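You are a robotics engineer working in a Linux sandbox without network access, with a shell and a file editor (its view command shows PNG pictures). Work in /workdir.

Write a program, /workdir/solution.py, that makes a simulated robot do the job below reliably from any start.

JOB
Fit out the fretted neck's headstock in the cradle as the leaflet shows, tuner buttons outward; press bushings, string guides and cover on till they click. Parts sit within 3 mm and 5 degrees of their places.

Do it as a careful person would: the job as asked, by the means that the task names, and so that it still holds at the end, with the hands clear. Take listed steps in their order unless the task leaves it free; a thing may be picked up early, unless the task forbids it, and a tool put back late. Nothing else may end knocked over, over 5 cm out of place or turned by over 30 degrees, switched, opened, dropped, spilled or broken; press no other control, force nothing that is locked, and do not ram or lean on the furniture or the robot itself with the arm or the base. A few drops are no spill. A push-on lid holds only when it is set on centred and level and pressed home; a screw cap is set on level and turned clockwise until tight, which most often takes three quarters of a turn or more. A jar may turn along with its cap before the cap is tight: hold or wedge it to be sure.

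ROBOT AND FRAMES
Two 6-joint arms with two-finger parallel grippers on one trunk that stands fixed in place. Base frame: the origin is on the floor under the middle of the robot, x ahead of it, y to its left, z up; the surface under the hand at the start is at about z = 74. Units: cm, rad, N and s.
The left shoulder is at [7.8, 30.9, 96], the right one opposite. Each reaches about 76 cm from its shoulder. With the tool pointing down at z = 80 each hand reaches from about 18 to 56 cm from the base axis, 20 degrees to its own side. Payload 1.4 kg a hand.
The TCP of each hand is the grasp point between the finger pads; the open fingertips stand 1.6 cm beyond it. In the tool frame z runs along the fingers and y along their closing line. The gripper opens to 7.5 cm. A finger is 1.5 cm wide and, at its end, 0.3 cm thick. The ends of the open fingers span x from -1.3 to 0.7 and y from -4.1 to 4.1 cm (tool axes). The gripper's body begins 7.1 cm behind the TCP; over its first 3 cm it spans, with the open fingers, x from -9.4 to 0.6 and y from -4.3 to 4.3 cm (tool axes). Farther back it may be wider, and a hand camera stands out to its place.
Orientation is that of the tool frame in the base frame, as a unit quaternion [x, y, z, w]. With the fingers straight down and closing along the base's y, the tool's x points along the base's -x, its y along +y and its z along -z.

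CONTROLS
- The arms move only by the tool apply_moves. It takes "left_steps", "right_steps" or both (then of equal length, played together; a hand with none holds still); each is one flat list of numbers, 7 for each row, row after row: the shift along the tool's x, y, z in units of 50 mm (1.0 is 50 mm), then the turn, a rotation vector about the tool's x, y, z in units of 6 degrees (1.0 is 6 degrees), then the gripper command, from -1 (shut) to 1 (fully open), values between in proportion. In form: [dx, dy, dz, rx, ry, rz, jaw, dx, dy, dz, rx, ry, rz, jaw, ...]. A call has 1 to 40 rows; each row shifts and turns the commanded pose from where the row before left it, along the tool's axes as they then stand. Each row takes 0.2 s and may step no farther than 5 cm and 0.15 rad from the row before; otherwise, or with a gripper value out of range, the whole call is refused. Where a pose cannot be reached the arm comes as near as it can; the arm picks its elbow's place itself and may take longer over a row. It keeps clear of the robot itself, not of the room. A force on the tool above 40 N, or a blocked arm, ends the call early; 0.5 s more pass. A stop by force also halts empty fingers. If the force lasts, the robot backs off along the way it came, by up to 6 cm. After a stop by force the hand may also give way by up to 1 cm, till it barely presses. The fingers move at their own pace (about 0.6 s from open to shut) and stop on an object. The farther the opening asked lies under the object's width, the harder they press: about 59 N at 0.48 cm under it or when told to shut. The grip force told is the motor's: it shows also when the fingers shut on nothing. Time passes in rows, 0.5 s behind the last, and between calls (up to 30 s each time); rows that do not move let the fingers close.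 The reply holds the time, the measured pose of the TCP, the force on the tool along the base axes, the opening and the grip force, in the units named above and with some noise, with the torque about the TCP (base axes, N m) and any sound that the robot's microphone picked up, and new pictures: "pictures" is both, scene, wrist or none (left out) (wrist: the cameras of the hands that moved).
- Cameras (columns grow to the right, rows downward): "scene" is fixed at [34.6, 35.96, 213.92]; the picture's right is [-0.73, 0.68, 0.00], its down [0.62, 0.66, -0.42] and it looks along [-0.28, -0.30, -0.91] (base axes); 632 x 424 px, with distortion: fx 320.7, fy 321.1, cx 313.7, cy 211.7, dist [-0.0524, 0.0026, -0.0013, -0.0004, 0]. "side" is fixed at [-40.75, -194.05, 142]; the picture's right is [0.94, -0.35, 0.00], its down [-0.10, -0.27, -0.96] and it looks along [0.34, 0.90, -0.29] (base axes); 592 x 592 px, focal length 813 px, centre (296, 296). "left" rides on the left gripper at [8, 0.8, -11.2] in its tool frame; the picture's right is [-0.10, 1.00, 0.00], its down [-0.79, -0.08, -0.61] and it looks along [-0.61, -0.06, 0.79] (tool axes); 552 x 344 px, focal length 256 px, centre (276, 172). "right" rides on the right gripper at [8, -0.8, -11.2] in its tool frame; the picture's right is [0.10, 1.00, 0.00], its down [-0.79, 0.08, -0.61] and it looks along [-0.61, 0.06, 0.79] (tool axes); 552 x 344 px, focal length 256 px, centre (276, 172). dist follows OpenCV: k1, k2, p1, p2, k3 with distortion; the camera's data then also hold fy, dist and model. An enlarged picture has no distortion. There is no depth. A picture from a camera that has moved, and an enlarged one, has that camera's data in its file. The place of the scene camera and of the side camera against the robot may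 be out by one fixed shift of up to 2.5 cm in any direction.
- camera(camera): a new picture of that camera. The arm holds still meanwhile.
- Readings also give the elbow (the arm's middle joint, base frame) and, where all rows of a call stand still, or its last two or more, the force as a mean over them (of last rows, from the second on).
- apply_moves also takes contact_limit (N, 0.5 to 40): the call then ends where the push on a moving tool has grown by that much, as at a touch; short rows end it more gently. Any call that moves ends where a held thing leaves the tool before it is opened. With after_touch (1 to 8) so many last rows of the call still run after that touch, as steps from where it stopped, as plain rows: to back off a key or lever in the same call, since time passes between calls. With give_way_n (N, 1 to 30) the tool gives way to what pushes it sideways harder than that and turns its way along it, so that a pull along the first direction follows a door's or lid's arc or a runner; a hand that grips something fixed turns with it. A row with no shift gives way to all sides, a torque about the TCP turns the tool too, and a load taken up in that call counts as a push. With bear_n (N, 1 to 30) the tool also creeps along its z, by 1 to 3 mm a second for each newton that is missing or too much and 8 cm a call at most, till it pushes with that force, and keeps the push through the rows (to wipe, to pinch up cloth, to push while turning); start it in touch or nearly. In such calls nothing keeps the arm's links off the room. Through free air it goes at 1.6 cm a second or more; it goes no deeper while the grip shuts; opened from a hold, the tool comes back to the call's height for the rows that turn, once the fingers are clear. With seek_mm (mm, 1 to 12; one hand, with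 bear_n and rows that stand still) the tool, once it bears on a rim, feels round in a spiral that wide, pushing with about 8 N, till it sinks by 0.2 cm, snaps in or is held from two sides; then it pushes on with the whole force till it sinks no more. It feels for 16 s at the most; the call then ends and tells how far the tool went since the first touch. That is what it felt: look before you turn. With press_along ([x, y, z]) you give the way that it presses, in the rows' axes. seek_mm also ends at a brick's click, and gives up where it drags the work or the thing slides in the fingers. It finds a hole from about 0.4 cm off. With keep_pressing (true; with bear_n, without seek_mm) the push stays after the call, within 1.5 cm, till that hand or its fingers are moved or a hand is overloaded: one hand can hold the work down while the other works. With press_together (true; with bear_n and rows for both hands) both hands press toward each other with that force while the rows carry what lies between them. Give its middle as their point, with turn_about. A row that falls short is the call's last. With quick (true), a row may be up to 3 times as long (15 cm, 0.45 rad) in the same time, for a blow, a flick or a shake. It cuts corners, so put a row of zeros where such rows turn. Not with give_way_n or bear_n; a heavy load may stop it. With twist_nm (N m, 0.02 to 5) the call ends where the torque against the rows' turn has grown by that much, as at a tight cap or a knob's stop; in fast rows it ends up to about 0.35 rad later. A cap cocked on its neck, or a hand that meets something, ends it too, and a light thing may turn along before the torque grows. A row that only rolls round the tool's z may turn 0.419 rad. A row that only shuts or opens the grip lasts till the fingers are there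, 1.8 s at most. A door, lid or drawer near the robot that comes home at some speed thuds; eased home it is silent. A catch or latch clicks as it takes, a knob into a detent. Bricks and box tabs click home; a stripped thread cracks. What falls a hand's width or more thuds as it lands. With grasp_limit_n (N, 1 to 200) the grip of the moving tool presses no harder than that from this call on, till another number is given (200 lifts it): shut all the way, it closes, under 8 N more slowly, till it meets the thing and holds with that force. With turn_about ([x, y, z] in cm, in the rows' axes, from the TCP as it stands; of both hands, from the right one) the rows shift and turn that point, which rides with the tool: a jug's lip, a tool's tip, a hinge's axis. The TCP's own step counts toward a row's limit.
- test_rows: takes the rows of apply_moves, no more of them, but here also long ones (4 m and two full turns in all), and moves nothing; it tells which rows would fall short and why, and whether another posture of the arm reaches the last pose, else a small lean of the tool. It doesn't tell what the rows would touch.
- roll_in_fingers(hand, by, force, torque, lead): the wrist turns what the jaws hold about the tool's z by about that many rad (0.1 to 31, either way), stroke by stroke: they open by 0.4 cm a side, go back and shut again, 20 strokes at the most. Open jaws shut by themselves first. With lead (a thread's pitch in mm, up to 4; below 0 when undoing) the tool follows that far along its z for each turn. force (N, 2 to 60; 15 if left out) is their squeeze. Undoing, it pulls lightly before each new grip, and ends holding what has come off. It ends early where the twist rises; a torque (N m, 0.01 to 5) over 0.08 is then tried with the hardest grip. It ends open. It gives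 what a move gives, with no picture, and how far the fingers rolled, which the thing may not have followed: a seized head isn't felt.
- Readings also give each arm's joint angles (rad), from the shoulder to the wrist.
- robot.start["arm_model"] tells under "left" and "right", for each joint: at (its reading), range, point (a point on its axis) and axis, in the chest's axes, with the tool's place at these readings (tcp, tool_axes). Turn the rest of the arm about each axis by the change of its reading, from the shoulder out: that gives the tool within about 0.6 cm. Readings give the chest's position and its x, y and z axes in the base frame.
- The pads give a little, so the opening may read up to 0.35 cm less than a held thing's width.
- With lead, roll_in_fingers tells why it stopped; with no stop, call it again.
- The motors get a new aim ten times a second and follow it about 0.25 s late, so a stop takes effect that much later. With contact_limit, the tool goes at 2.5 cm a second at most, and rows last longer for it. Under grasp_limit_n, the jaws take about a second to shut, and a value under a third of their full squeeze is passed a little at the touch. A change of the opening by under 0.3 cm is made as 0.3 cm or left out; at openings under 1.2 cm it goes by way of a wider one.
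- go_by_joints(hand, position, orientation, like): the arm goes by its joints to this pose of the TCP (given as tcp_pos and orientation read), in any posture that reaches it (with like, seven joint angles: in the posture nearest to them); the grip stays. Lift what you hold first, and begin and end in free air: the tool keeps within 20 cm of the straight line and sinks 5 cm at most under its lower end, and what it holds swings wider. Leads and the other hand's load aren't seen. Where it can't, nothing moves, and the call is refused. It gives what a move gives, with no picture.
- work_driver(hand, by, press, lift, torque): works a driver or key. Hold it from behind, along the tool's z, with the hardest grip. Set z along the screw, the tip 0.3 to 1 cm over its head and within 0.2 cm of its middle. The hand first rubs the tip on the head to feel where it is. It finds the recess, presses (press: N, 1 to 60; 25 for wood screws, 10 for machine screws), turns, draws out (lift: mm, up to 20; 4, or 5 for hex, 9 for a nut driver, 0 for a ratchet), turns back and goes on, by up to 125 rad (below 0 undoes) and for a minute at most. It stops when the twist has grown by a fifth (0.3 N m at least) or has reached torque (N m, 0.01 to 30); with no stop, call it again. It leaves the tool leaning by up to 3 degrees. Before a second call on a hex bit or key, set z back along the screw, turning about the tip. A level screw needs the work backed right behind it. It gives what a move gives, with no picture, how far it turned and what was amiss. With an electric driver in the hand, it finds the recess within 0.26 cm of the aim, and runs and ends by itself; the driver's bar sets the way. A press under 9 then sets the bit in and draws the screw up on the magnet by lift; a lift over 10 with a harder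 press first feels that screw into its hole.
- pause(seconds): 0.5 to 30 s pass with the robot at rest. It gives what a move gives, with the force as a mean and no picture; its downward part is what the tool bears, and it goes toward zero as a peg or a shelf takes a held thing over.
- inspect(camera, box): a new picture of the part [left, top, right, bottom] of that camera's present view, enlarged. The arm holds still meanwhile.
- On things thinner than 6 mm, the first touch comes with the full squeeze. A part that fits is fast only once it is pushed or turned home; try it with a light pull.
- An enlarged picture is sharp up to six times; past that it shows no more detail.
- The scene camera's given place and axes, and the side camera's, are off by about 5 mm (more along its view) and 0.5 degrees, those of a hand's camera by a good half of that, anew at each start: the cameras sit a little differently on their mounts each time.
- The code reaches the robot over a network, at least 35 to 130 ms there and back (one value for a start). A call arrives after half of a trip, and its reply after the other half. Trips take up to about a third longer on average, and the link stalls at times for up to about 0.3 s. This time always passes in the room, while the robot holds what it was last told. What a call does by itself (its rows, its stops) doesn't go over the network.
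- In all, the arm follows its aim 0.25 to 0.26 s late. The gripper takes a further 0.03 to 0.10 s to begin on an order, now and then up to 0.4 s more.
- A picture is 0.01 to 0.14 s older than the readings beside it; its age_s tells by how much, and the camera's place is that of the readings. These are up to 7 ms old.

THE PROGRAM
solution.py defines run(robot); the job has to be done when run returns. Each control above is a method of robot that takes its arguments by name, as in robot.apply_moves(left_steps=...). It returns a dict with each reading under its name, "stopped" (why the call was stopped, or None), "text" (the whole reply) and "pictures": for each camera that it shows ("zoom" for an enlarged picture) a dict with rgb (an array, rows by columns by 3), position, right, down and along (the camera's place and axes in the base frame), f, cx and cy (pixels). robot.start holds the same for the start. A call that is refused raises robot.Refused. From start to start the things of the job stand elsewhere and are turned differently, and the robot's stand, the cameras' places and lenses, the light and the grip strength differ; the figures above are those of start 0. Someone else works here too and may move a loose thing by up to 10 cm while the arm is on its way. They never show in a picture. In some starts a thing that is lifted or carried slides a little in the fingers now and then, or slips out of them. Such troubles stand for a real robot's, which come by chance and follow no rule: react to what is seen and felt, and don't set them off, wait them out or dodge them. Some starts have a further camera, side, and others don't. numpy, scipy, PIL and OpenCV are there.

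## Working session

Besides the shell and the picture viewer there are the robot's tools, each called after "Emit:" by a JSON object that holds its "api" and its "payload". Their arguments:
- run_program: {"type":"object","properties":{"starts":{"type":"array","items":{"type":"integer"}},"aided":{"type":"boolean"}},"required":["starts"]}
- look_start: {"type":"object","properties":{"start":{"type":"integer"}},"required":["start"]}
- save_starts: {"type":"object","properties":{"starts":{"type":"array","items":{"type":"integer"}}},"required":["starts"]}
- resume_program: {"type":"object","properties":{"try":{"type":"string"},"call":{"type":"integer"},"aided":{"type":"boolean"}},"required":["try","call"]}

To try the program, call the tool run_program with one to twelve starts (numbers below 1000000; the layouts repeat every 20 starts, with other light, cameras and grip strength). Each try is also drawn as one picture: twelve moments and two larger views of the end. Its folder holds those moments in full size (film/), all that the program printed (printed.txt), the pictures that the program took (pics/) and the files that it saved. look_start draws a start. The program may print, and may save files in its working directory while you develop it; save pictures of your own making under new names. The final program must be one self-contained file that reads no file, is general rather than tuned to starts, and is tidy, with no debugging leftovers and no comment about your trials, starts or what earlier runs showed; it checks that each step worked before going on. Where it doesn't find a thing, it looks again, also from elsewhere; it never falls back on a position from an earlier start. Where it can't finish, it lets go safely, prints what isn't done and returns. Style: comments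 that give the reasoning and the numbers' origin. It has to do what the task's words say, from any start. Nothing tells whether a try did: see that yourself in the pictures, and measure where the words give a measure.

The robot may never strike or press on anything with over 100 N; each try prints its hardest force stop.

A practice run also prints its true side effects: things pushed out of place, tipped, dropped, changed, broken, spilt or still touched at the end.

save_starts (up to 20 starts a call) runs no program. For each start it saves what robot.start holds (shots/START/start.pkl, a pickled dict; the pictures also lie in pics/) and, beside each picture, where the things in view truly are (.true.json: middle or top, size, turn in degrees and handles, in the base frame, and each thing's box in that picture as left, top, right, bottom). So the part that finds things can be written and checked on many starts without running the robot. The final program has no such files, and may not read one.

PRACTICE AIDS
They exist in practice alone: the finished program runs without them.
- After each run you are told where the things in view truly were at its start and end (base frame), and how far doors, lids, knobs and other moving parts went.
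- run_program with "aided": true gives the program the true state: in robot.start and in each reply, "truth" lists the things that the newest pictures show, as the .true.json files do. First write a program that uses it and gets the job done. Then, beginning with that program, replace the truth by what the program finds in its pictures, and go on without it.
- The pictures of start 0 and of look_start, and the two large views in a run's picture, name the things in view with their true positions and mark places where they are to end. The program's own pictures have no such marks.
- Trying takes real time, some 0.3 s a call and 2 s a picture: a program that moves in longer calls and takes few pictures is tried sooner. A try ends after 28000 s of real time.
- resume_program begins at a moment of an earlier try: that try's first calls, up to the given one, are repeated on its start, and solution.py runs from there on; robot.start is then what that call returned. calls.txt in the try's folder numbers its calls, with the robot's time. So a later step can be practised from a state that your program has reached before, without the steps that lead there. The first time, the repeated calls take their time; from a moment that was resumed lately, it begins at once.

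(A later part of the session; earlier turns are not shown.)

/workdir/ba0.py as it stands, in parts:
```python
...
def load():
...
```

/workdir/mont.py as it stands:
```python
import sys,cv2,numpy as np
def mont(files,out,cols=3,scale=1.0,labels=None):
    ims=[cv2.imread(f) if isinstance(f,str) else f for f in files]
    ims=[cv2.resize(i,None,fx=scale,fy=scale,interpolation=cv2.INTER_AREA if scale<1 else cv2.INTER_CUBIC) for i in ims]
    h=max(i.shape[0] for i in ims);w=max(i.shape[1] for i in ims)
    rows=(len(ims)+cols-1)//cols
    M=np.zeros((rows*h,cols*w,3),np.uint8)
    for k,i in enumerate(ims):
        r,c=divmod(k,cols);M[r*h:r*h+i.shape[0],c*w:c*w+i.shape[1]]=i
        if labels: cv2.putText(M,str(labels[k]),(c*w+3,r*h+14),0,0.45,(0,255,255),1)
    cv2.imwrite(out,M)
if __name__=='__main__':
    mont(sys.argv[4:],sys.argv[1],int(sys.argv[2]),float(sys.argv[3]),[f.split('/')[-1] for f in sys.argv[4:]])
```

```bash
cd /workdir && cat src/3_vision.py src/4_arm.py
```

```text
# ----------------------------------------------------------------------------------- vision

class View:
    """One picture, prepared for finding edges.  Poses here are in the camera's frame."""

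    def __init__(self, picture):
        self.rgb = np.asarray(picture['rgb'], np.float32)
        self.f, self.centre = picture['f'], np.array([picture['cx'], picture['cy']]) - 0.5
        self.size = np.array(self.rgb.shape[1::-1])
        # Edges in brightness and in two colour differences, relative to the local brightness, so
        # that exposure and colour cast hardly matter.
        red, green, blue = cv2.split(cv2.GaussianBlur(self.rgb, (0, 0), 0.8))
        light = (red + green + blue) / 3
        scale = 1 / (cv2.GaussianBlur(light, (0, 0), 6) + 25)
        self.tensor = 0
        for layer in (light, 2 * (red - green), 1.5 * (green - blue)):
            gx, gy = (cv2.Sobel(layer, -1, i, 1 - i, scale=1 / 8) * scale for i in (1, 0))
            self.tensor = self.tensor + cv2.merge([gx * gx, gx * gy, gy * gy])
        # Grain sets the strength below which an edge counts for little.
        grain = np.sqrt(np.median((self.tensor[::4, ::4, 0] + self.tensor[::4, ::4, 2])))
        self.soft = max(0.025, 2.5 * grain)
        self.coarse = {}

    def project(self, points):
        return points[..., :2] / np.maximum(points[..., 2:], 0.1) * self.f + self.centre

    def inside(self, pixels, border=4):
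        return ((pixels >= border) & (pixels < self.size - border)).all(-1)

    def edges(self, shape, T, screens=(), step=4.0):
        """Visible points on a shape's edges (in its own frame), and their normals in the picture.

        Each screen is a shape, its pose and a margin."""
        corners = apply(T, shape.corners)
        flat = self.project(corners)
        pairs, first = [shape.creases], shape.creases.size
        for solid in shape.solids:
            last = first + len(solid.corners)
            if solid.finish and corners[first:last, 2].min() > 2:
                hull = first + cv2.convexHull(flat[first:last].astype(np.float32), returnPoints=False)[:, 0]
                pairs.append(np.c_[hull, np.roll(hull, -1)])
            first = last
        pairs = np.concatenate(pairs)
        pairs = pairs[corners[pairs, 2].max(1) > 2.5]
        ends, depth = shape.corners[pairs], corners[pairs, 2]
        for i in (0, 1):                              # cut off what runs on behind the camera
            part = np.clip((2 - depth[:, i]) / np.maximum(depth[:, 1 - i] - depth[:, i], 1e-9), 0, 1)
            ends[:, i] += part[:, None] * (ends[:, 1 - i] - ends[:, i])
            depth[:, i] = np.maximum(depth[:, i], 2)
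        run = np.diff(self.project(apply(T, ends)), axis=1)[:, 0]
        length = np.maximum(norm(run, axis=1), 1e-6)
        total = np.r_[0, np.cumsum(length)]
        along = np.arange(step / 2, total[-1], step)
        k = np.searchsorted(total, along) - 1
        part = (along - total[k]) / length[k]
        part = part * depth[k, 0] / (part * depth[k, 0] + (1 - part) * depth[k, 1])
        points = ends[k, 0] + part[:, None] * (ends[k, 1] - ends[k, 0])
        seen = np.flatnonzero(self.inside(self.project(apply(T, points))))
        for other, pose_other, margin in [(shape, T, -0.015), *screens]:
            back = inv(pose_other)
            local = apply(back @ T, points[seen])
            for solid in other.solids:
                clear = ~solid.hides(local, back[:3, 3], margin)
                seen, local = seen[clear], local[clear]
        k = k[seen]
        return points[seen], np.c_[run[k, 1], -run[k, 0]] / length[k, None]

    def search(self, pixels, normals, reach):
        """How far along its normal each point has a like edge, and how clear that edge is (0 to 1)."""
        t = np.arange(-np.ceil(2 * reach + 2), np.ceil(2 * reach + 2) + 0.1, 0.5)
        probes = (pixels[:, None] + t[:, None] * normals[:, None]).astype(np.float32)
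        g = cv2.remap(self.tensor, probes[..., 0], probes[..., 1], cv2.INTER_LINEAR)
        nx, ny = normals[:, :1], normals[:, 1:]
        e = np.sqrt(np.maximum((g[..., 0] - g[..., 2]) * (nx * nx - ny * ny) + 4 * g[..., 1] * nx * ny, 0))
        worth = np.zeros_like(e)
        worth[:, 1:-1] = (e[:, 1:-1] >= e[:, :-2]) & (e[:, 1:-1] > e[:, 2:])
        worth *= e / (e + self.soft) * np.exp(-0.5 * (t / reach) ** 2)
        i, k = np.arange(len(e)), np.clip(worth.argmax(1), 2, len(t) - 3)
        a, b, c = e[i, k - 2], e[i, k], e[i, k + 2]
        vertex = np.clip(0.5 * (a - c) / np.minimum(a - 2 * b + c, -1e-6), -0.5, 0.5)
        return t[k] + vertex, (worth[i, k] > 0) * b * b / (b * b + self.soft ** 2)

    def votes(self, pixels, normals, cells, cell):
        """For each shift of up to so many cells, how many of the points meet an edge of their direction."""
        if cell not in self.coarse:
            maps = []
            for a in np.arange(8) * np.pi / 4:
                e = np.maximum(self.tensor @ np.float32([np.cos(a), 2 * np.sin(a), -np.cos(a)]), 0)
                e = cv2.dilate(e / (e + (1.5 * self.soft) ** 2), np.ones((cell | 1, cell | 1), np.uint8))
                e = self.shrink(e, cell)
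                maps.append(e - 0.7 * cv2.blur(e, (15, 15)))
            self.coarse[cell] = np.array(maps)
        maps, width = self.coarse[cell], 2 * cells + 1
        direction = np.round(np.arctan2(normals[:, 1], normals[:, 0]) * 8 / np.pi).astype(int) % 8
        spots = ((pixels + 0.5) // cell).astype(int)
        low = spots.min(0) - cells
        window = self.crop(maps, low, spots.max(0) + cells + 1)
        shifts = np.lib.stride_tricks.sliding_window_view(window, (width, width), (1, 2))
        x, y = (spots - cells - low).T
        return shifts[direction, y, x].sum(0)

    def shrink(self, image, cell):
        w, h = self.size // cell
        return cv2.resize(image[:h * cell, :w * cell], (int(w), int(h)), interpolation=cv2.INTER_AREA)

    @staticmethod
    def crop(maps, low, high):
        """The part of the maps between two corners (x, y), filled up with zeros."""
        out = np.zeros((len(maps), high[1] - low[1], high[0] - low[0]), np.float32)
        (x0, y0), (x1, y1) = np.maximum(low, 0), np.minimum(high, maps.shape[:0:-1])
        if x1 > x0 and y1 > y0:
            out[:, y0 - low[1]:y1 - low[1], x0 - low[0]:x1 - low[0]] = maps[:, y0:y1, x0:x1]
        return out

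    def motion(self, T, points):
        """Pixels of the points, and how they move under a twist of the shape (n x 2 x 6)."""
        X = apply(T, points)
        slope = np.zeros((len(X), 2, 3))
        slope[:, 0, 0] = slope[:, 1, 1] = self.f / X[:, 2]
        slope[:, :, 2] = -self.f * X[:, :2] / X[:, 2:] ** 2
        slope = slope @ T[:3, :3]
        return self.project(X), np.concatenate([slope, np.cross(points[:, None], slope)], 2)


class Fit:
    """A shape brought onto a picture's edges, from an expected pose with a covariance of its twist."""

    def __init__(self, view, shape, expected, covariance, screens=()):
        self.view, self.shape, self.screens = view, shape, screens
        self.expected, self.covariance = expected, covariance
        self.T, self.support, self.count = expected, 0.0, 0
        points, normals = view.edges(shape, expected, screens)
        if len(points) < 12:
            return
        self.slack = self.model_error(points)
        self.covariance = covariance + self.slack
        J = view.motion(expected, points)[1]
        spread = np.sqrt(np.einsum('nij,jk,nik->n', J, self.covariance, J).mean())
        reaches = [2.5, 2, 1.5, 1.2, 1.2]
        if spread > 2.5:
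            cell = int(np.clip(spread / 7, 2, 6))
            self.T = self.sweep(points, normals, J, spread, cell)
            reaches = [2 * cell, 1.5 * cell, 1.5 * cell, cell + 1, 3] + reaches
        self.settle(reaches)

    def model_error(self, points):
        """Covariance for what no number of edge points averages out: shading, blur, size errors.

        A third of a pixel plus 0.1 mm sideways; turn and distance follow from that over the extent."""
        middle = points.mean(0)
        extent = max(np.sqrt(((points - middle) ** 2).sum(1).mean()), 0.3)
        eye = inv(self.expected)[:3, 3]
        distance = norm(middle - eye)
        blur = 0.01 + 0.3 * distance / self.view.f
        A = adjoint(pose(swing(UP, middle - eye), middle))
        sigma = np.array([0.7, 0.7, distance / extent, 1.5 / extent, 1.5 / extent, 1 / extent]) * blur
        return (A * sigma ** 2) @ A.T

    def sweep(self, points, normals, J, spread, cell):
        """Best shift of the whole outline, tried for the likeliest changes of its form."""
        values, vectors = np.linalg.eigh(self.covariance)
        root = vectors * np.sqrt(np.maximum(values, 0))
        mean = J.mean(0) @ root
        _, sizes, modes = np.linalg.svd(((J @ root) - mean).reshape(-1, 6) / np.sqrt(len(J)), full_matrices=False)
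        grids = [np.linspace(-2.2, 2.2, 2 * n + 1) if n else [0.0]
                 for n in np.minimum((1.2 * sizes[:3] / cell).astype(int), [4, 2, 1])]
        cells = int(min(3 * spread, 100) / cell) + 1
        shifts = np.stack(np.meshgrid(*[np.arange(-cells, cells + 1) * cell] * 2), -1)
        stiffness = np.linalg.inv(mean @ mean.T + cell ** 2 * np.eye(2))
        odds = np.einsum('...i,ij,...j', shifts, stiffness, shifts)
        best = (-np.inf, None)
        for amounts in np.stack(np.meshgrid(*grids), -1).reshape(-1, 3):
            moved = (J @ root - mean) @ (amounts @ modes[:3])
            pixels = self.view.project(apply(self.expected, points)) + moved
            score = self.view.votes(pixels, normals, cells, cell) / len(points) - 0.004 * (odds + amounts @ amounts)
            if score.max() > best[0]:
                best = (score.max(), moved + shifts.reshape(-1, 2)[score.argmax()])
        goal, T = self.view.project(apply(self.expected, points)) + best[1], self.expected
        for _ in range(3):
            pixels, J = self.view.motion(T, points)
            J = J.reshape(-1, 6)
            T = self.step(T, J.T @ J * 0.1, J.T @ (goal - pixels).ravel() * 0.1)
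        return T

    def step(self, T, information, pull):
        x = untwist(inv(self.expected) @ T)
        gain = np.linalg.solve(np.eye(6) + self.covariance @ information, self.covariance)
        return self.expected @ twist(gain @ (pull + information @ x))

    def settle(self, reaches):
        for i, reach in enumerate(reaches):
            if i in (0, len(reaches) - 4):
                points, normals = self.view.edges(self.shape, self.T, self.screens)
                if len(points) < 12:
                    return
            pixels, J = self.view.motion(self.T, points)
            offset, clear = self.view.search(pixels, normals, reach)
            J = np.einsum('ni,nij->nj', normals, J)
            weight = clear / (1 + (offset / (0.7 * reach)) ** 2) ** 2
            self.information, self.pull = J.T @ (J * weight[:, None]), J.T @ (weight * offset)
            if i < len(reaches) - 1:
                self.T = self.step(self.T, self.information, self.pull)
        self.count = len(points)
        self.support = np.mean(clear * np.exp(-0.5 * (offset / 1.1) ** 2))
        x = untwist(inv(self.expected) @ self.T)
        self.surprise = np.sqrt(x @ np.linalg.solve(self.covariance, x))


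# ------------------------------------------------------------------------------------- arms

class Kinematics:
    """One arm's geometry, restated at a posture with the fingers straight down."""

    MOVING = [0, 1, 3, 4, 5, 6]                       # the third reading belongs to no joint
    NEUTRAL = np.array([0, 0, 90, 90, 90, 0]) * DEG

    def __init__(self, model, chest):
        take = lambda key: np.array(model[key], float)[self.MOVING]
        self.zero, self.limits, self.points = take('at'), take('range'), take('point') + chest
        self.axes = take('axis') / norm(take('axis'), axis=1)[:, None]
        self.tool = pose(rot(unrot(np.array(model['tool_axes'], float).T.copy())), np.add(model['tcp'], chest))
        self.tool, self.axes, self.points = self.chain(self.NEUTRAL)
        self.zero = self.NEUTRAL
        # The last two axes meet in the wrist point; links in the arm's plane are complex numbers.
        wrist = np.r_[self.points[5, :2], self.points[4, 2]]
        self.wrist = apply(inv(self.tool), wrist)
        plane = [complex(p[0] - self.points[0, 0], p[2]) for p in (*self.points[1:4], wrist)]
        self.shoulder, self.links = plane[0], np.diff(plane)
        self.signs = np.sign([self.axes[0, 2], self.axes[4, 0], self.axes[5, 2]])

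    def chain(self, q):
        """The tool's pose, and each joint's axis and a point on it."""
        R, p, axes, points = np.eye(3), np.zeros(3), [], []
        for axis, point, turned in zip(self.axes, self.points, q - self.zero):
            axes.append(R @ axis)
            points.append(R @ point + p)
            R = R @ rot(axis * turned)
            p = points[-1] - R @ point
        return pose(R, p) @ self.tool, np.array(axes), np.array(points)

    def forward(self, q):
        return self.chain(q)[0]

    def jacobian(self, q, point):
        """Shift of a point carried by the tool, and the tool's turn, for each joint."""
        _, axes, points = self.chain(q)
        return np.vstack([np.cross(axes, point - points).T, axes.T])

    def solve(self, poses):
        """Joints for many poses at once (elbow up), and how nearly each stretches the arm straight."""
        wrist = poses[:, :3, :3] @ self.wrist + poses[:, :3, 3]
        dx, dy = (wrist[:, :2] - self.points[0, :2]).T
        heading = np.arctan2(dy, dx)
        E = Rotation.from_rotvec(-heading[:, None] * UP).as_matrix() @ poses[:, :3, :3] @ self.tool[:3, :3].T
        lean = np.arctan2(E[:, 0, 2], E[:, 2, 2])
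        upper, fore, hand = self.links
        reach = np.hypot(dx, dy) + 1j * wrist[:, 2] - hand * np.exp(-1j * lean) - self.shoulder
        bend = (abs(upper) ** 2 + abs(reach) ** 2 - abs(fore) ** 2) / (2 * abs(upper) * abs(reach))
        elbow = abs(upper) * np.exp(1j * (np.angle(reach) + np.arccos(np.clip(bend, -1, 1))))
        first, second = np.angle(upper / elbow), np.angle(fore / (reach - elbow))
        turned = np.c_[self.signs[0] * heading, first, second - first, lean - second,
                       self.signs[1] * np.arcsin(np.clip(-E[:, 1, 2], -1, 1)),
                       self.signs[2] * np.arctan2(E[:, 1, 0], E[:, 1, 1])]
        return self.NEUTRAL + turned, abs(reach) / (abs(upper) + abs(fore))

    def refine(self, T, q):
        for _ in range(3):
            now = self.forward(q)
            J = self.jacobian(q, now[:3, 3])
            miss = np.r_[T[:3, 3] - now[:3, 3], unrot(T[:3, :3] @ now[:3, :3].T)]
            q = q + np.linalg.solve(J.T @ J + 1e-6 * np.eye(6), J.T @ miss)
        return q


class Arm:
    """Moves one soft arm, and knows where its hand truly is as well as the filter does."""

    OPEN = 7.5
    STIFFNESS = np.array([75, 75, 75, 20, 10, 10]) * 100.0        # N cm per rad, from pressing on a board
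    FRICTION = np.array([8, 26, 14, 16, 16, 14]) / 1000           # how far each joint trails its command
    # The readings' errors, six numbers each: a joint's zero; its play, taken up against the friction;
    # its give under weight; its play, taken up by weight; a rest that changes as the joint turns;
    # then the twists of the camera on its mount and of the arm's foot.
    ZERO, DRAG, SAG, PLAY, REST, MOUNT, FOOT = (slice(i, i + 6) for i in range(0, 42, 6))
    USUAL = np.r_[np.zeros(6), np.array([-0.15, -0.1, -0.05, -0.05, -0.1, -0.05]) * DEG, np.zeros(30)]
    DOUBT = np.r_[np.array([0.8, 1.2, 1.2, 2.5, 2.5, 2.5,
                            0.1, 0.07, 0.07, 0.1, 0.1, 0.1,
                            0, 0.1, 0.15, 0.3, 0.5, 0.5,
                            0, 0, 0, 0.15, 0.2, 0.2,
                            0.08, 0.08, 0.1, 0.15, 0.2, 0.2]) * DEG,
                  [0.2] * 3, [0.4 * DEG] * 3, [0.12] * 3, [0.15 * DEG] * 3]

    def __init__(self, robot, side, belief):
        self.robot, self.side, self.belief = robot, side, belief
        start = robot.start
        self.kin = Kinematics(start['arm_model'][side], np.round(start['chest position']))
        self.foot = self.kin.points[0]
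        self.errors, self.slot = self.USUAL.copy(), belief.add(self, np.diag(self.DOUBT ** 2))
        self.command = self.read_pose(start)
        self.aim = self.q = self.kin.refine(self.command, np.array(start[side + '_joint angles'])[self.kin.MOVING])
        self.mount = inv(self.command) @ self.camera_pose(start['pictures'][side])
        self.ahead, self.behind = self.FRICTION.copy(), -self.FRICTION
        self.pulse = np.full(6, 1.3)
        self.opening, self.held, self.heard = self.OPEN, None, ''
        self.read(start)

    def read_pose(self, reply):
        return pose(Rotation.from_quat(reply[self.side + '_orientation']).as_matrix(), reply[self.side + '_tcp_pos'])

    @staticmethod
    def camera_pose(picture):
        return pose(rot(unrot(np.c_[picture['right'], picture['down'], picture['along']])), picture['position'])

    def read(self, reply):
        self.width = reply[self.side + '_width']
        self.force = np.array(reply[self.side + '_contact_force'], float)
        # Joint angles are told to 1 mrad only; the TCP's place is finer, so they are bent to fit it.
        q = np.array(reply[self.side + '_joint angles'])[self.kin.MOVING]
        place = self.kin.forward(q)[:3, 3]
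        J = self.kin.jacobian(q, place)[:3]
        self.arrive(q + J.T @ np.linalg.solve(J @ J.T + 100 * np.eye(3), reply[self.side + '_tcp_pos'] - place))

    def arrive(self, q):
        """The unexplained rest of each joint's error is forgotten over about 0.2 rad of travel."""
        keep = np.ones(len(self.errors))
        keep[self.REST] = np.exp(-abs(q - self.q) / 0.2)
        self.errors *= keep
        self.belief.fade(self.slot, keep, self.DOUBT)
        self.q = q
        self.correct(0)

    def correct(self, change):
        self.errors += change
        self.terms = self.error_terms(self.q, self.aim - self.q)
        self.true_q = self.q + (self.terms * self.errors[:30].reshape(5, 6)).sum(0)
        self.stand = at(*self.foot) @ twist(self.errors[self.FOOT]) @ at(*-self.foot)
        self.tool = self.stand @ self.kin.forward(self.true_q)
        self.lens = self.mount @ twist(self.errors[self.MOUNT])
        self.camera = self.tool @ self.lens

    def error_terms(self, q, lag):
        """What each kind of joint error is multiplied by.  Weights are rough: only their trend counts."""
        T, axes, points = self.kin.chain(q)
        masses = [(1, 15.0, points[1:3].mean(0)), (2, 10.0, points[2:4].mean(0)), (3, 4.5, points[3:5].mean(0)),
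                  (4, 4.0, points[5]), (5, 7.0, apply(T, [-4, 0, -11]))]
        torque = np.zeros(6)
        for last, weight, centre in masses:
            torque[:last + 1] += np.einsum('ij,ij->i', axes, np.cross(centre - points, -weight * UP))[:last + 1] / 100
        return np.array([np.ones(6), np.tanh(2 * (lag - self.centre) / self.FRICTION),
                         torque - [0, 8, 4, 0, 0, 0], np.tanh(torque / 0.05), np.ones(6)])

    @property
    def centre(self):
        return (self.ahead + self.behind) / 2

    def sensitivity(self, camera=False):
        """Twist of the tool (or the camera) in the base frame for each number in the filter."""
        J = np.zeros((6, len(self.belief.P)))
        own = J[:, self.slot]
        own[:, :30] = np.tile(self.kin.jacobian(self.true_q, np.zeros(3)), 5) * self.terms.ravel()
        own[:, self.FOOT] = adjoint(at(*self.foot))
        if camera:
            own[:, self.MOUNT] = adjoint(self.camera)
        return J

    def strain(self, poses):
        """A cost for each tool pose that grows toward the arm's limits; infinite beyond them."""
        q, stretch = self.kin.solve(inv(self.stand) @ np.asarray(poses))
        q = q - self.errors[self.ZERO]
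        room = np.minimum(q - self.kin.limits[:, 0], self.kin.limits[:, 1] - q).min(1)
        cost = 3 * np.clip(0.35 - room, 0, 1) + 15 * np.clip(stretch - 0.9, 0, 1)
        cost += 0.5 * (q[:, 4] - np.pi / 2) ** 2 + 0.1 * q[:, 5] ** 2
        return np.where((room > 0.1) & (stretch < 0.975), cost, np.inf)

    def joints_for(self, T):
        """The readings at which the hand is truly at this pose."""
        T = inv(self.stand) @ T
        q = self.kin.refine(T, self.kin.solve(T[None])[0][0])
        return q - (self.error_terms(q, self.centre) * self.errors[:30].reshape(5, 6)).sum(0)

    def rows(self, aims):
        """Rows that lead the commanded pose through these joint angles, within a row's limits."""
        rows, steps, command, last = [], [], self.command, self.aim
        for aim in aims:
            whole = untwist(inv(command) @ self.kin.forward(aim))
            count = 1 + int(max(norm(whole[:3]) / 4.2, norm(whole[3:]) / 0.125))
            for between in np.linspace(last, aim, count + 1)[1:]:
                T = self.kin.forward(between)
                x = untwist(inv(command) @ T)
                rows.append([*(x[:3] / 5), *(x[3:] / (6 * DEG)), 2 * self.opening / self.OPEN - 1])
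                steps.append((between, T))
                command = T
            last = aim
        return np.array(rows), steps

    def allows(self, aims):
        """Whether the robot finds these rows in reach and clear of itself."""
        rows = self.rows(aims)[0]
        if len(rows) > 40:
            return True
        return 'fall short' not in self.robot.test_rows(**{self.side + '_steps': rows.ravel().tolist()})['text']

    def send(self, aims, **options):
        rows, steps = self.rows(aims)
        for i in range(0, len(rows), 40):
            reply = self.robot.apply_moves(**{self.side + '_steps': rows[i:i + 40].ravel().tolist()}, pictures='none', **options)
            why = reply['stopped']
            row = re.search(r'row (\d+)', why or '')
            self.aim, self.command = steps[i + int(row[1]) - 1] if row else steps[i:i + 40][-1]
            if why and 'measured one' in why:
                self.command = self.read_pose(reply)
                self.aim = self.kin.refine(self.command, np.array(reply[self.side + '_joint angles'])[self.kin.MOVING])
            self.heard += str(reply.get('sound') or '')
            self.read(reply)
            if why:
                raise Setback(f'the {self.side} arm {why}')

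    def effort(self, q, force, point):
        """How far the command must lead each joint to push with this force at a point in the tool's frame."""
        return self.kin.jacobian(q, apply(self.kin.forward(q), point))[:3].T @ force / self.STIFFNESS

    def bias(self, q):
        """The lead that bears a held thing's weight."""
        if self.held is None or not self.held.kind.weight:
            return np.zeros(6)
        return self.effort(q, self.held.kind.weight * UP, apply(self.held.T, self.held.kind.balance))

    def follow(self, path, pace=1.0, free=True):
        """Takes the joints along a path, easing in and out, each led by its friction.

        It ends with the command amid the friction band, so that nothing creeps on.  A move through free
        air also shows how large the friction is at present."""
        path = np.vstack([self.q, path])
        poses = [self.kin.forward(q) for q in path]
        moves = [untwist(inv(a) @ b) for a, b in zip(poses, poses[1:])]
        length = np.r_[0, np.cumsum([max(norm(x[:3]) / 4, norm(x[3:]) / 0.11, 1e-6) for x in moves])]
        count = int(1.6 * length[-1] / pace) + 4
        along = length[-1] * (1 - np.cos(np.pi * np.arange(1, count + 1) / count)) / 2
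        stops = np.array([np.interp(along, length, joint) for joint in path.T]).T
        way, run, anchor, aims = np.zeros(6), np.zeros(6), self.q, []
        for i, q in enumerate(stops):
            coming = stops[min(i + 2, count - 1)] - anchor
            new = np.where(abs(coming) > 0.002, np.sign(coming), way)
            run = np.where(new == way, run, 0) + abs(q - anchor) * (abs(coming) > 0.002)
            way, anchor = new, np.where(abs(coming) > 0.002, q, anchor)
            aims.append(q + self.bias(q) + np.select([way > 0, way < 0], [self.ahead, self.behind], self.centre))
        load = self.bias(path[-1])
        self.send(aims + [aims[-1], aims[-1], path[-1] + load + self.centre])
        if free:
            lag = aims[-1] - load - self.q
            centre, band = self.centre, (self.ahead - self.behind) / 2
            surplus = np.clip(lag - centre - way * band, -0.02, 0.02) * (run > 0.012)
            band = np.clip(band + 0.25 * way * surplus, 0.6 * self.FRICTION, 1.7 * self.FRICTION)
            self.ahead, self.behind = centre + 0.25 * surplus + band, centre + 0.25 * surplus - band

    def straight(self, start, end):
        """Poses on a straight line, turning as the joints would, which keeps within their ranges."""
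        x = untwist(inv(start) @ end)
        count = 2 + int(max(norm(x[:3]) / 2.5, norm(x[3:]) / 0.15))
        a, b = self.kin.solve(inv(self.stand) @ np.array([start, end]))[0]
        poses = [pose((self.stand @ self.kin.forward(q))[:3, :3], p)
                 for q, p in zip(np.linspace(a, b, count), np.linspace(start[:3, 3], end[:3, 3], count))]
        return poses[1:-1] + [end]

    def move(self, T, pace=1.0, within=0.3, free=True):
        """Goes straight to a true pose, and makes up what the friction left over."""
        self.follow([self.joints_for(P) for P in self.straight(self.tool, T)], pace, free)
        for _ in range(3 if free else 0):
            miss = untwist(inv(T) @ self.tool)
            if norm(miss[:3]) + 5 * norm(miss[3:]) < within:
                break
            self.follow([self.joints_for(T)])

    def creep(self, change, within):
        """Turns joints by less than one stick-slip jump (about 6 mrad).

        A command that passes the friction for a single row moves a joint by a milliradian or two."""
        goal = self.q + change
        for _ in range(14):
            left = goal - self.q
            active = abs(left) > within
            if not active.any():
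                break
            rest, before = self.q + self.bias(self.q) + self.centre, self.q
            height = self.pulse * (self.ahead - self.behind) / 2 + 1.5 * np.minimum(abs(left), 0.015)
            self.send([rest + active * np.sign(left) * height, rest])
            share = (self.q - before) / np.where(active, left, 1)
            self.pulse += active * np.select([share < 0.3, share < 0.6, share > 1.3], [0.2, 0.05, -0.2], 0)
            self.pulse = np.clip(self.pulse, 0.6, 3.5)

    def grip(self, opening, **options):
        self.opening = float(np.clip(opening, 0, self.OPEN))
        self.send([self.aim] * 3, **options)

    def fingers(self, T=None, width=None):
        T, width = self.tool if T is None else T, self.width if width is None else width
        return [(FINGERS[side], T @ at(0, side * width / 2, 0)) for side in (-1, 1)]

    def balls(self, T):
        """Centres and radii of balls that cover the arm and the hand when the tool is at T."""
        _, axes, points = self.kin.chain(self.kin.solve((inv(self.stand) @ T)[None])[0][0])
        arm = [points[2], *np.linspace(points[2], points[3], 5)[1:], points[4] + 1.5 * self.kin.signs[1] * axes[4], points[5]]
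        hand = apply(T, [(-0.5, 0, -0.5), (-2, 0, -5), (-6.5, 0, -8), (-2, 0, -9), (2, 0, -12), (8, 0, -12)])
        return np.vstack([arm, hand]), np.array([5, 4, 4, 4, 4.2, 4.2, 4, 2.5 + self.width / 3, 5, 5.5, 5.5, 2.5, 3])
```

```bash
cd /workdir && cat src/5_scene.py
```

```text
# ------------------------------------------------------------------- what is known of the bench

class Belief:
    """The joint covariance of everything that is estimated; each member keeps its own mean."""

    def __init__(self):
        self.P, self.members = np.zeros((0, 0)), []

    def add(self, member, covariance):
        slot = slice(len(self.P), len(self.P) + len(covariance))
        self.P = np.pad(self.P, (0, len(covariance)))
        self.P[slot, slot] = covariance
        self.members.append(member)
        return slot

    def fade(self, slot, keep, sigma):
        self.P[slot] *= keep[:, None]
        self.P[:, slot] *= keep
        self.P[slot, slot] += np.diag((1 - keep ** 2) * sigma ** 2)

    def fuse(self, state, information, pull):
        """Iterated Kalman update.  state() gives the measurement's offset and its sensitivity."""
        done = np.zeros(len(self.P))
        for _ in range(3):
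            offset, A = state()
            gain = self.P @ A.T @ np.linalg.inv(np.eye(6) + information @ A @ self.P @ A.T)
            change = gain @ (information @ (offset + A @ done) + pull) - done
            for member in self.members:
                member.correct(change[member.slot])
            done += change
            if abs(A @ change).max() < 0.02:
                break
        self.P -= gain @ information @ A @ self.P
        self.P = (self.P + self.P.T) / 2


class Kind:
    """A sort of thing: its shape, point of balance and weight, and where fingers can take it."""

    def __init__(self, name, shape, balance=(0, 0, 0), holds=(), count=1, turns=1, weight=0.0):
        self.name, self.shape, self.balance, self.weight = name, shape, np.array(balance, float), weight
        self.holds, self.count, self.turns = holds, count, turns      # turns: symmetry about z; 0 if round

    def rests(self):
        """Ways of lying on a flat top, upright first."""
        if self.turns:
            found = rest_on_hull(self.shape, self.balance)
        else:                                          # a round thing lies on an edge of its profile
            profile = self.shape.corners[abs(self.shape.corners[:, 1]) < 1e-6]
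            slab = np.vstack([profile + [0, y, 0] for y in (-1, 1)])
            found = [T for T in rest_on_hull(Shape([Solid(slab)]), self.balance) if abs(T[2, 1]) < 0.5]
        if self.turns != 1:
            found = [T for T in found if T[2, 0] > -1e-3 and T[2, 1] > -1e-3]
        return sorted(found, key=lambda T: -T[2, 2])


class Hold:
    """Where the pads meet a part: closing along one of its axes, or (axis None) any way across z."""

    def __init__(self, height, axis, width, depth, cost=0.0):
        self.point, self.width = np.array([0, 0, height]), width
        self.axis = None if axis is None else np.eye(3)['xyz'.index(axis)]
        self.depth, self.cost = depth, cost           # depth: how far the fingertips reach below the point


TUNER = Kind('machine head', tuner_shape(), (0, 0.45, 0.8), count=6,
             holds=[Hold(2.9, None, 0.6, 0.7), Hold(0.65, 'x', 2.0, 0.35, cost=1.0)])
BUSHING = Kind('bushing', bushing_shape(), (0, 0, 0.82), count=6, turns=0,
               holds=[Hold(0.9, None, 1.5, 0.38), Hold(0.6, 'z', 1.2, 0.35, cost=2.0)])
GUIDE = Kind('string guide', guide_shape(), (0, 0, 1.24), count=2, turns=0,
             holds=[Hold(1.3, None, 1.2, 0.35), Hold(0.86, 'z', 1.7, 0.35, cost=2.0)])
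COVER = Kind('cover', cover_shape(), (0, 0, 0.8), turns=2,
             holds=[Hold(0.92, 'y', 1.9, 0.33), Hold(0.92, 'x', 3.4, 0.33, cost=0.5), Hold(0.6, 'z', 1.2, 0.35, cost=1.0)])
NUT = Kind('nut', nut_shape(), (0, 0, 0.57), turns=2,
           holds=[Hold(0.85, 'x', 0.6, 0.25), Hold(0.85, 'y', 4.3, 0.25, cost=1.0), Hold(0.57, 'z', 1.15, 0.2, cost=0.5)])
PARTS = [TUNER, BUSHING, GUIDE, COVER, NUT]


def doubt(T, middle, sideways, height, tilt, turn):
    """Covariance of a thing's twist, from sigmas along the axes of the frame that T is given in."""
    A = adjoint(pose(T[:3, :3].T, middle))
    return (A * np.array([sideways, sideways, height, tilt, tilt, turn]) ** 2) @ A.T


class Thing:
    """A thing on the bench (T in the base frame) or in a hand (T in the tool's frame)."""

    def __init__(self, belief, kind, T, covariance):
        self.belief, self.kind, self.shape = belief, kind, kind.shape
        self.slot = belief.add(self, covariance)
        self.seat = None
        self.put(T, covariance)

    def put(self, T, covariance, holder=None):
        self.T, self.holder = T, holder
        self.belief.P[self.slot] = self.belief.P[:, self.slot] = 0
        self.loosen(covariance)

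    def loosen(self, covariance):
        if not self.kind.turns:                       # spin about a round thing's axis means nothing
            covariance = covariance * np.outer(*[np.arange(6) < 5] * 2)
        self.belief.P[self.slot, self.slot] += covariance

    def correct(self, change):
        self.T = self.T @ twist(change)

    @property
    def pose(self):
        return self.holder.tool @ self.T if self.holder else self.T

    @property
    def place(self):
        return apply(self.pose, self.kind.balance)

    def sensitivity(self):
        J = self.holder.sensitivity() if self.holder else np.zeros((6, len(self.belief.P)))
        J[:, self.slot] = adjoint(self.pose)
        return J


class Fingers:
    """A hand's two fingers, as something to be measured in a picture."""

    def __init__(self, arm):
        self.holder, self.sensitivity = arm, arm.sensitivity
        pair = arm.fingers(np.eye(4))
        self.shape = Shape([Solid(apply(T, s.corners)) for shape, T in pair for s in shape.solids],
                           [apply(T, shape.corners[shape.creases]) for shape, T in pair])

    @property
    def pose(self):
        return self.holder.tool


class Scene:
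    """The arms, the things found so far, and the means to look at them and to move among them."""

    def __init__(self, robot):
        self.robot, self.belief = robot, Belief()
        self.arms = [Arm(robot, side, self.belief) for side in ('left', 'right')]
        self.cradle = self.block = self.neck = None
        self.parts = []

    @property
    def things(self):
        return [t for t in (self.cradle, self.block, self.neck) if t] + self.parts

    def other(self, arm):
        return self.arms[arm is self.arms[0]]

    # --- looking

    def picture(self, arm, point, radius):
        """An enlarged picture that shows at least this radius round the point."""
        whole = self.robot.start['pictures'][arm.side]
        size = np.array(whole['rgb'].shape[1::-1])
        X = apply(inv(arm.camera), point)
        half = size / 2 * np.clip(2 * radius * whole['f'] / max(X[2], 1) / size[1], 1 / 6, 1)
        middle = np.clip(X[:2] / max(X[2], 1) * whole['f'] + [whole['cx'], whole['cy']], half, size - half)
        if half[0] > 0.48 * size[0]:
            picture = self.robot.camera(camera=arm.side)['pictures'][arm.side]
        else:
            picture = self.robot.inspect(camera=arm.side, box=np.r_[middle - half, middle + half].tolist())['pictures']['zoom']
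        arm.arrive(arm.kin.refine(arm.camera_pose(picture) @ inv(arm.mount), arm.q))
        view = View(picture)
        view.arm = arm
        return view

    def screens(self, view, thing=None):
        """What may stand between the camera and a thing."""
        back, found = inv(view.arm.camera), []
        for other in self.things:
            if other is not thing:
                found.append((other.shape, other.pose, 0.02 if other in self.parts else -0.04))
        for arm in self.arms:
            if not (isinstance(thing, Fingers) and thing.holder is arm):
                near = arm is view.arm or arm is getattr(thing, 'holder', None)
                found += [(shape, T, 0.05 if near else 0.15) for shape, T in arm.fingers()]
            found.append((GRIPPER if arm is view.arm else HAND_BODY, arm.tool, 0.0))
        kept = []
        for shape, T, margin in found:
            X = apply(back @ T, shape.middle)
            beside = abs(view.project(X) - view.size / 2) - view.size / 2
            if X[2] < 2 * shape.radius or beside.max() < 2 * shape.radius * view.f / X[2]:
                kept.append((shape, back @ T, margin))
        return kept

    def relation(self, view, thing):
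        """A thing's pose in the camera's frame, and how its twist there depends on the filter's numbers."""
        A = adjoint(inv(thing.pose)) @ (thing.sensitivity() - view.arm.sensitivity(camera=True))
        return inv(view.arm.camera) @ thing.pose, A

    def fit(self, view, thing, extra=0.0):
        T, A = self.relation(view, thing)
        return Fit(view, thing.shape, T, A @ self.belief.P @ A.T + extra, self.screens(view, thing))

    def accept(self, view, thing, fit):
        def state():
            T, A = self.relation(view, thing)
            return untwist(inv(T) @ fit.T), A
        soften = np.linalg.inv(np.eye(6) + fit.information @ fit.slack)
        self.belief.fuse(state, soften @ fit.information, soften @ fit.pull)

    def measure(self, view, thing, support=0.35):
        """Updates the filter from a thing's edges.  None if it is out of view, else whether it was there."""
        fit = self.fit(view, thing)
        if fit.count < 20:
            return None
        if fit.support < support or fit.surprise > 6:
            return False
        self.accept(view, thing, fit)
        return True

    # --- keeping clear

    def room(self, arm, T, width, skip=(), limit=0.6, carrying=True):
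        """Least room round the hand (and what it holds) at T; negative in a collision."""
        centres, radii = arm.balls(T)
        others, other_radii = self.other(arm).balls(self.other(arm).tool)
        limit = min(limit, (norm(centres[:, None] - others, axis=2) - radii[:, None] - other_radii).min() - 0.5)
        limit = gap(HAND_BODY, T, TRUNK, np.eye(4), limit)
        bodies = arm.fingers(T, width) + [(HAND_BODY, T)]
        if arm.held and carrying:
            bodies.append((arm.held.shape, T @ arm.held.T))
        obstacles = [(t.shape, t.pose) for t in self.things if t.holder is not arm and t not in skip]
        if self.cradle:
            obstacles.append((ROOM, self.cradle.T))
            local = apply(inv(self.cradle.T), centres[:7])
            limit = min(limit, *((solid.distance(local) - radii[:7] + 0.5).min() for solid in ROOM.solids))
        for shape, P in bodies:
            limit = min(limit, apply(P, shape.corners)[:, 2].min() - BENCH_Z + 0.15)
            for obstacle in obstacles:
                if limit < -0.5:
                    return limit
                limit = gap(shape, P, *obstacle, limit)
        return limit

    def route(self, arm, goal):
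        """Legs (lists of poses) that bring the hand to the goal clear of everything, or None."""
        start = arm.tool
        floor = min(0.5, self.room(arm, start, arm.width) - 0.05, self.room(arm, goal, arm.width) - 0.05)
        top = max(start[2, 3], goal[2, 3])
        ways = [[]] + [[raised(P, top + h - P[2, 3]) for P in (start, goal)] for h in (0, 3, 7, 13)]
        ways += [[raised(start, top + h - start[2, 3]), self.ready(arm), raised(goal, top + h - goal[2, 3])] for h in (0, 7)]
        for stops in ways:
            stops = [start, *stops, goal]
            legs = [arm.straight(a, b) for a, b in zip(stops, stops[1:]) if abs(a - b).max() > 0.01]
            poses = [P for leg in legs for P in leg]
            if not poses:
                return []
            if np.isfinite(arm.strain(poses)).all() and all(self.room(arm, P, arm.width) >= floor for P in poses):
                if arm.allows([arm.joints_for(P) for P in poses[::-2][::-1]]):
                    return legs
        return None

    def ready(self, arm, outward=0.0):
        """A pose high in front of the shoulder, swung away from the other arm by that angle."""
        heading = outward * np.sign(arm.foot[1])
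        return pose(tool_axes(heading, 0), np.r_[arm.foot[:2], 97] + 25 * np.array([np.cos(heading), np.sin(heading), 0]))

    def park(self, arm):
        """Swings an arm out to its own side, away from the work."""
        goal = self.ready(arm, 40 * DEG)
        if norm(arm.tool[:3, 3] - goal[:3, 3]) > 5:
            self.travel(arm, goal, make_way=False)

    def travel(self, arm, goal, within=0.6, make_way=True):
        legs = self.route(arm, goal)
        if legs is None and make_way:
            self.park(self.other(arm))
            legs = self.route(arm, goal)
        if legs is None:
            raise Setback(f'no clear way for the {arm.side} arm')
        pace = 1.0 if arm.held is None else 0.3 if arm.held is self.neck else 0.7
        for leg in legs:
            arm.follow([arm.joints_for(P) for P in leg], pace)
        if norm(arm.tool[:3, 3] - goal[:3, 3]) > within:
            arm.move(goal, within=within)

    def viewpoints(self, arm, point, distances, pitches=range(-25, 56, 10), yaws=range(-80, 81, 16)):
        """Tool poses from which the point shows above the fingers, and what each costs the arm."""
        sight = arm.lens[:3, :3] @ unit(np.array([0, -0.42, 1]))
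        heading = bearing(point - arm.foot)
        axes = [tool_axes(heading + y * DEG, p * DEG) for y in yaws for p in pitches]
        poses = np.array([pose(R, point - R @ (arm.lens[:3, 3] + d * sight)) for R in axes for d in distances])
        return poses, arm.strain(poses) + np.where(poses[:, 2, 3] < BENCH_Z + 7, np.inf, 0)

    def go_best(self, choices):
        """Goes to the cheapest of (arm, poses, costs) that is clear and can be reached; returns that arm."""
        ranked = sorted(((c, i, j) for i, (_, _, costs) in enumerate(choices) for j, c in enumerate(costs) if np.isfinite(c)))
        for attempt in range(2):
            tried = 0
            for _, i, j in ranked[:150]:
                arm, goal = choices[i][0], choices[i][1][j]
                if tried < 4 and self.room(arm, goal, arm.width) > 0.5:
                    tried += 1
                    if self.route(arm, goal) is not None:
                        self.travel(arm, goal, within=1.5)
                        return arm
            for arm, _, _ in choices:
                if attempt == 0 and self.other(arm).held is None:
                    self.park(self.other(arm))
        raise Setback('no place to look from')

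    def look_at(self, point, radius, arms, distance=28.0, slope=30 * DEG, heading=None):
        """A picture of the point from about that distance, angle off the vertical and heading."""
        choices = []
        for arm in arms:
            poses, costs = self.viewpoints(arm, point, distance * np.array([0.85, 1, 1.2, 1.45]))
            rays = point - (poses @ arm.lens)[:, :3, 3]
            costs = costs + 4 * abs(np.arccos(-rays[:, 2] / norm(rays, axis=1)) - slope)
            costs += 2 * abs(np.log(norm(rays, axis=1) / distance)) + 0.01 * norm(poses[:, :3, 3] - arm.tool[:3, 3], axis=1)
            if heading is not None:
                costs += 1 - np.cos(bearing(rays.T) - heading)
            choices.append((arm, poses, costs))
        return self.picture(self.go_best(choices), point, radius)
```

View /workdir/start0/pics/000_scene.png

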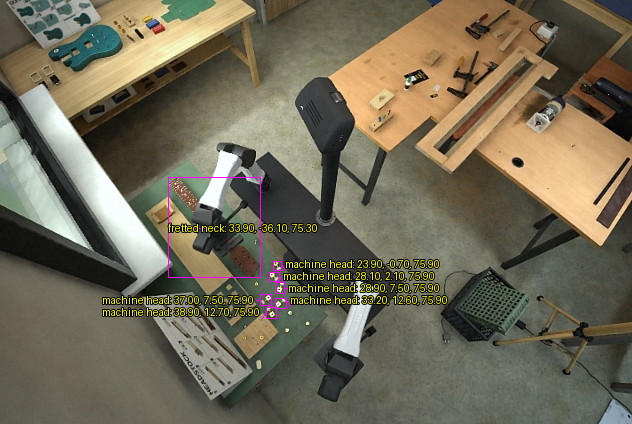

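```bash
cd /workdir && ls shots/0 shots/0/pics runs runs/012_start0 | head -80; cat dev/vis0.py | head -60; python3 - <<'E'
import pickle
s=pickle.load(open('shots/0/start.pkl','rb'))
print(s.keys()); print({k:{kk:(v.shape if hasattr(v,'shape') else v) for kk,v in p.items()} for k,p in s['pictures'].items()})
E
cat shots/0/pics/*scene.true.json | head -c 2500; nproc; free -g
```

```text
runs:
002_start0
003_start0
004_start0
005_start0
006_start0
007_start0
008_start0
008_start3
009_start0
010_start0
010_start20
011_start0
012_start0

runs/012_start0:
block_a_z2.png
calls.txt
film
film.png
guide_a_z6.png
guide_b_z6.png
heel_side_z2.png
log.pkl
pics
plate_a_z3.png
printed.txt
saddle_a_z3.png
saddle_b_z3.png
saddle_c_z3.png
shaft_side_z2.png
shaft_top_z2.png
slot_b_z5.png
slot_c_z4.png
solution.py

shots/0:
pics
start.pkl

shots/0/pics:
000_left.json
000_left.png
000_left.true.json
000_right.json
000_right.png
000_right.true.json
000_scene.json
000_scene.png
000_scene.true.json
000_side.json
000_side.png
000_side.true.json
import cv2,numpy as np
from scipy.spatial import ConvexHull
from kin import *
def inv(T): return T_(T[:3,:3].T,-T[:3,:3].T@T[:3,3])
def app(T,P): return P@T[:3,:3].T+T[:3,3]
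def tw(x): return T_(rv(x[3:]),x[:3])
def flat(x,y,z,yaw): return T_(axrot([0,0,1],yaw),[x,y,z])
class Solid:
    def __init__(s,V,outline=True):
        s.V=np.array(V,float);s.outline=outline
        E=np.unique(np.round(ConvexHull(s.V).equations,4),axis=0);s.A=E[:,:3];s.b=E[:,3]
    def hides(s,P,eye,grow=-0.02):
        a=P@s.A.T+s.b-grow;d=(s.A@eye+s.b-grow)-a
        with np.errstate(divide='ignore',invalid='ignore'): t=-a/d
        lo=np.where(d<0,t,0).max(1,initial=0);hi=np.where(d>0,t,1).min(1,initial=1)
        return lo<hi
def ring(r,z,c=(0,0),n=32):
    a=np.arange(n)*2*np.pi/n
    return np.c_[c[0]+r*np.cos(a),c[1]+r*np.sin(a),np.full(n,z)]
def lathe(prof,n=32): return np.vstack([ring(r,z,n=n) for r,z in prof])
def box(lo,hi,r=0):
    C=np.array([[x,y,z] for x in(lo[0]+r,hi[0]-r) for y in(lo[1]+r,hi[1]-r) for z in(lo[2]+r,hi[2]-r)])
    if not r:return C
    S=np.array([[np.cos(a)*np.cos(b),np.sin(a)*np.cos(b),np.sin(b)] for a in np.linspace(0,np.pi/2,4) for b in np.linspace(0,np.pi/2,4)])
    return np.vstack([c+r*S*np.sign(c-C.mean(0)) for c in C])
def loop(P): P=np.array(P,float);return np.stack([P,np.roll(P,-1,0)],1)
def line(P): P=np.array(P,float);return np.stack([P[:-1],P[1:]],1)
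def rect(c,w,h,z): return [[c[0]-w/2,c[1]-h/2,z],[c[0]+w/2,c[1]-h/2,z],[c[0]+w/2,c[1]+h/2,z],[c[0]-w/2,c[1]+h/2,z]]
class Shape:
    def __init__(s,solids=(),edges=()):
        s.solids=list(solids);E=np.concatenate(edges) if len(edges) else np.zeros((0,2,3))
        s.V=np.vstack([E.reshape(-1,3)]+[b.V for b in s.solids]);s.E=np.arange(2*len(E)).reshape(-1,2)
    def samples(s,view,T,step=4,screens=(),index=False):
        M=inv(view.T)@T;eye=inv(M)[:3,3];segs=[s.E];Q=app(M,s.V);U=Q[:,:2]/np.maximum(Q[:,2:],0.1)*view.f;k=s.E.size
        for b in s.solids:
            n=len(b.V)
            if b.outline and Q[k:k+n,2].min()>1:
                h=k+cv2.convexHull(U[k:k+n].astype(np.float32),returnPoints=False)[:,0];segs.append(np.c_[h,np.roll(h,-1)])
            k+=n
        S=np.concatenate(segs);S=S[Q[S,2].min(1)>1];D=U[S[:,1]]-U[S[:,0]];L=np.clip(np.linalg.norm(D,axis=1),1e-6,3000)
        cum=np.r_[0,np.cumsum(L)];t=np.arange(step/2,cum[-1],step);i=np.searchsorted(cum,t)-1
        S=S[i];D=D[i]/np.linalg.norm(D[i],axis=1)[:,None];a=(t-cum[i])/L[i]
        z0,z1=Q[S[:,0],2],Q[S[:,1],2];a=(a*z0/(a*z0+(1-a)*z1))[:,None]
        P=s.V[S[:,0]]*(1-a)+s.V[S[:,1]]*a
        u=view.proj(app(T,P));k=np.flatnonzero((u>3).all(1)&(u<np.array(view.size)-4).all(1))
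        for b in s.solids: k=k[~b.hides(P[k],eye)]
        for sh,Ts,grow in screens:
            Mi=inv(Ts)@T
            for b in sh.solids: k=k[~b.hides(app(Mi,P[k]),app(Mi,eye),grow)]
        N=np.c_[D[k,1],-D[k,0]]
        return (S[k],a[k],N) if index else (P[k],N)
class View:
    def __init__(s,p):
        s.maps={};s.rgb=p['rgb'];U,_,V=np.linalg.svd(np.c_[p['right'],p['down'],p['along']])
        s.T=T_(U@V,p['position']);s.f=p['f'];s.c=np.array([p['cx'],p['cy']]);s.size=s.rgb.shape[1::-1]
        g=cv2.GaussianBlur(s.rgb.astype(np.float32),(0,0),0.8);L=g.mean(2)
        s.lab=np.dstack([L,2*(g[...,0]-g[...,1]),1.5*(g[...,1]-g[...,2])]);k=1/(cv2.GaussianBlur(L,(0,0),6)+25)[...,None]
        gx=cv2.Sobel(s.lab,-1,1,0,scale=1/8)*k;gy=cv2.Sobel(s.lab,-1,0,1,scale=1/8)*k
        s.G=np.dstack([(gx*gx).sum(2),(gx*gy).sum(2),(gy*gy).sum(2)])
    def proj(s,P):
dict_keys(['stopped', 'text', 'time_s', 'left_tcp_pos', 'left_orientation', 'left_contact_force', 'left_moment', 'left_width', 'left_finger_force', 'left_joint angles', 'left_elbow', 'right_tcp_pos', 'right_orientation', 'right_contact_force', 'right_moment', 'right_width', 'right_finger_force', 'right_joint angles', 'right_elbow', 'chest position', 'chest axes', 'pictures', 'arm_model'])
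{'scene': {'position': (3,), 'right': (3,), 'down': (3,), 'along': (3,), 'f': 320.7, 'cx': 313.7, 'cy': 211.7, 'fy': 321.1, 'dist': (5,), 'model': 'radial', 'age_s': 0.03, 'rgb': (424, 632, 3)}, 'right': {'position': (3,), 'right': (3,), 'down': (3,), 'along': (3,), 'f': 255.7, 'cx': 276.0, 'cy': 172.0, 'age_s': 0.023, 'rgb': (344, 552, 3)}, 'left': {'position': (3,), 'right': (3,), 'down': (3,), 'along': (3,), 'f': 255.7, 'cx': 276.0, 'cy': 172.0, 'age_s': 0.031, 'rgb': (344, 552, 3)}, 'side': {'position': (3,), 'right': (3,), 'down': (3,), 'along': (3,), 'f': 813.3, 'cx': 296.0, 'cy': 296.0, 'age_s': 0.024, 'rgb': (592, 592, 3)}}
{"time_s": 0.0, "things": [{"name": "fretted neck", "centre": [33.9, -36.1, 75.3], "size": [64.1, 8.0, 2.5], "yaw": -88.0, "tilt": 0, "foot_top_z": [74.0, 76.5], "box": [168, 177, 260, 277]}, {"name": "machine head", "centre": [33.2, 12.6, 75.9], "size": [2.0, 4.4, 3.8], "yaw": 84.0, "tilt": 0, "foot_top_z": [74.0, 77.8], "box": [275, 298, 286, 308]}, {"name": "machine head", "centre": [23.9, -0.7, 75.9], "size": [2.0, 4.4, 3.8], "yaw": -11.0, "tilt": 0, "foot_top_z": [74.0, 77.8], "box": [273, 261, 281, 270]}, {"name": "machine head", "centre": [28.1, 2.1, 75.9], "size": [2.0, 4.4, 3.8], "yaw": 6.0, "tilt": 0, "foot_top_z": [74.0, 77.8], "box": [269, 272, 279, 281]}, {"name": "machine head", "centre": [28.9, 7.5, 75.9], "size": [2.0, 4.4, 3.8], "yaw": 118.0, "tilt": 0, "foot_top_z": [74.0, 77.8], "box": [276, 282, 284, 293]}, {"name": "machine head", "centre": [38.9, 12.7, 75.9], "size": [2.0, 4.4, 3.8], "yaw": 175.0, "tilt": 0, "foot_top_z": [74.0, 77.8], "box": [266, 307, 276, 318]}, {"name": "machine head", "centre": [37.0, 7.5, 75.9], "size": [2.0, 4.4, 3.8], "yaw": -92.0, "tilt": 0, "foot_top_z": [74.0, 77.8], "box": [260, 294, 271, 305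]}, {"name": "slotted bone nut", "centre": [27.6, 16.6, 74.6], "size": [0.6, 4.3, 1.2], "yaw": -170.0, "tilt": 0, "foot_top_z": [74.0, 75.1]}, {"name": "tuner bushing", "centre": [53.2, 13.9, 76.0], "size": [1.5, 1.5, 1.2], "yaw": 82.0, "tilt": 0, "foot_top_z": [75.4, 76.6]}, {"name": "tuner bushing", "centre": [33.0, 18.6, 74.6], "size": [1.5, 1.5, 1.2], "yaw": -13.0, "tilt": 0, "foot_top_z": [74.0, 75.2]}, {"name": "tuner bushing", "centre": [30.5, 26.6, 74.6], "size": [1.5, 1.5, 1.2], "yaw": 153.0, "tilt": 0, "foot_top_z": [74.0, 75.2]}, {"name": "tuner bushing", "centre": [47.9, 18.3, 76.0], "size": [1.5, 1.5, 1.2], "yaw": -47.0, "tilt": 0, "foot_top_z": [75.4, 76.6]}, {"name": "tuner bushing", "centre": [35.8, -0.4, 74.6], "size": [1.5, 1.5, 1.2], "yaw": -67.0, "tilt": 0, "foot_top_z": [74.0, 75.2]}, {"name": "tuner bushing", "centre": [38.4, 23.0, 74.6], "size": [1.5, 1.5, 1.2], "yaw": 98.0, "tilt": 0, "foot_top_z": [74.0, 75.2]}, {"name": "string guide", "centre": [24.0, -15.7, 74.6], "size": [1.2, 1.2, 1.7], "yaw": 45.0, "tilt": 90, "foot_top_z": [74.0, 75.2]}, {"name": "string guide", "centre": [50.2, 10.1, 74.5], "size": [1.2, 1.2, 1.7], "yaw": -145.0, "tilt": 69, "foot_top_z": [73.5, 75.4]}]}2
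               total        used        free      shared  buff/cache   available
Mem:               3           0           3           0           0           3
Swap:              0           0           0
```

```bash
cd /workdir && python3 mont.py v/a.png 4 0.9 $(for i in 0 1 2 3 4 5 6 7; do echo shots/$i/pics/000_left.png shots/$i/pics/000_right.png; done) && echo ok
```

```text
ok
```

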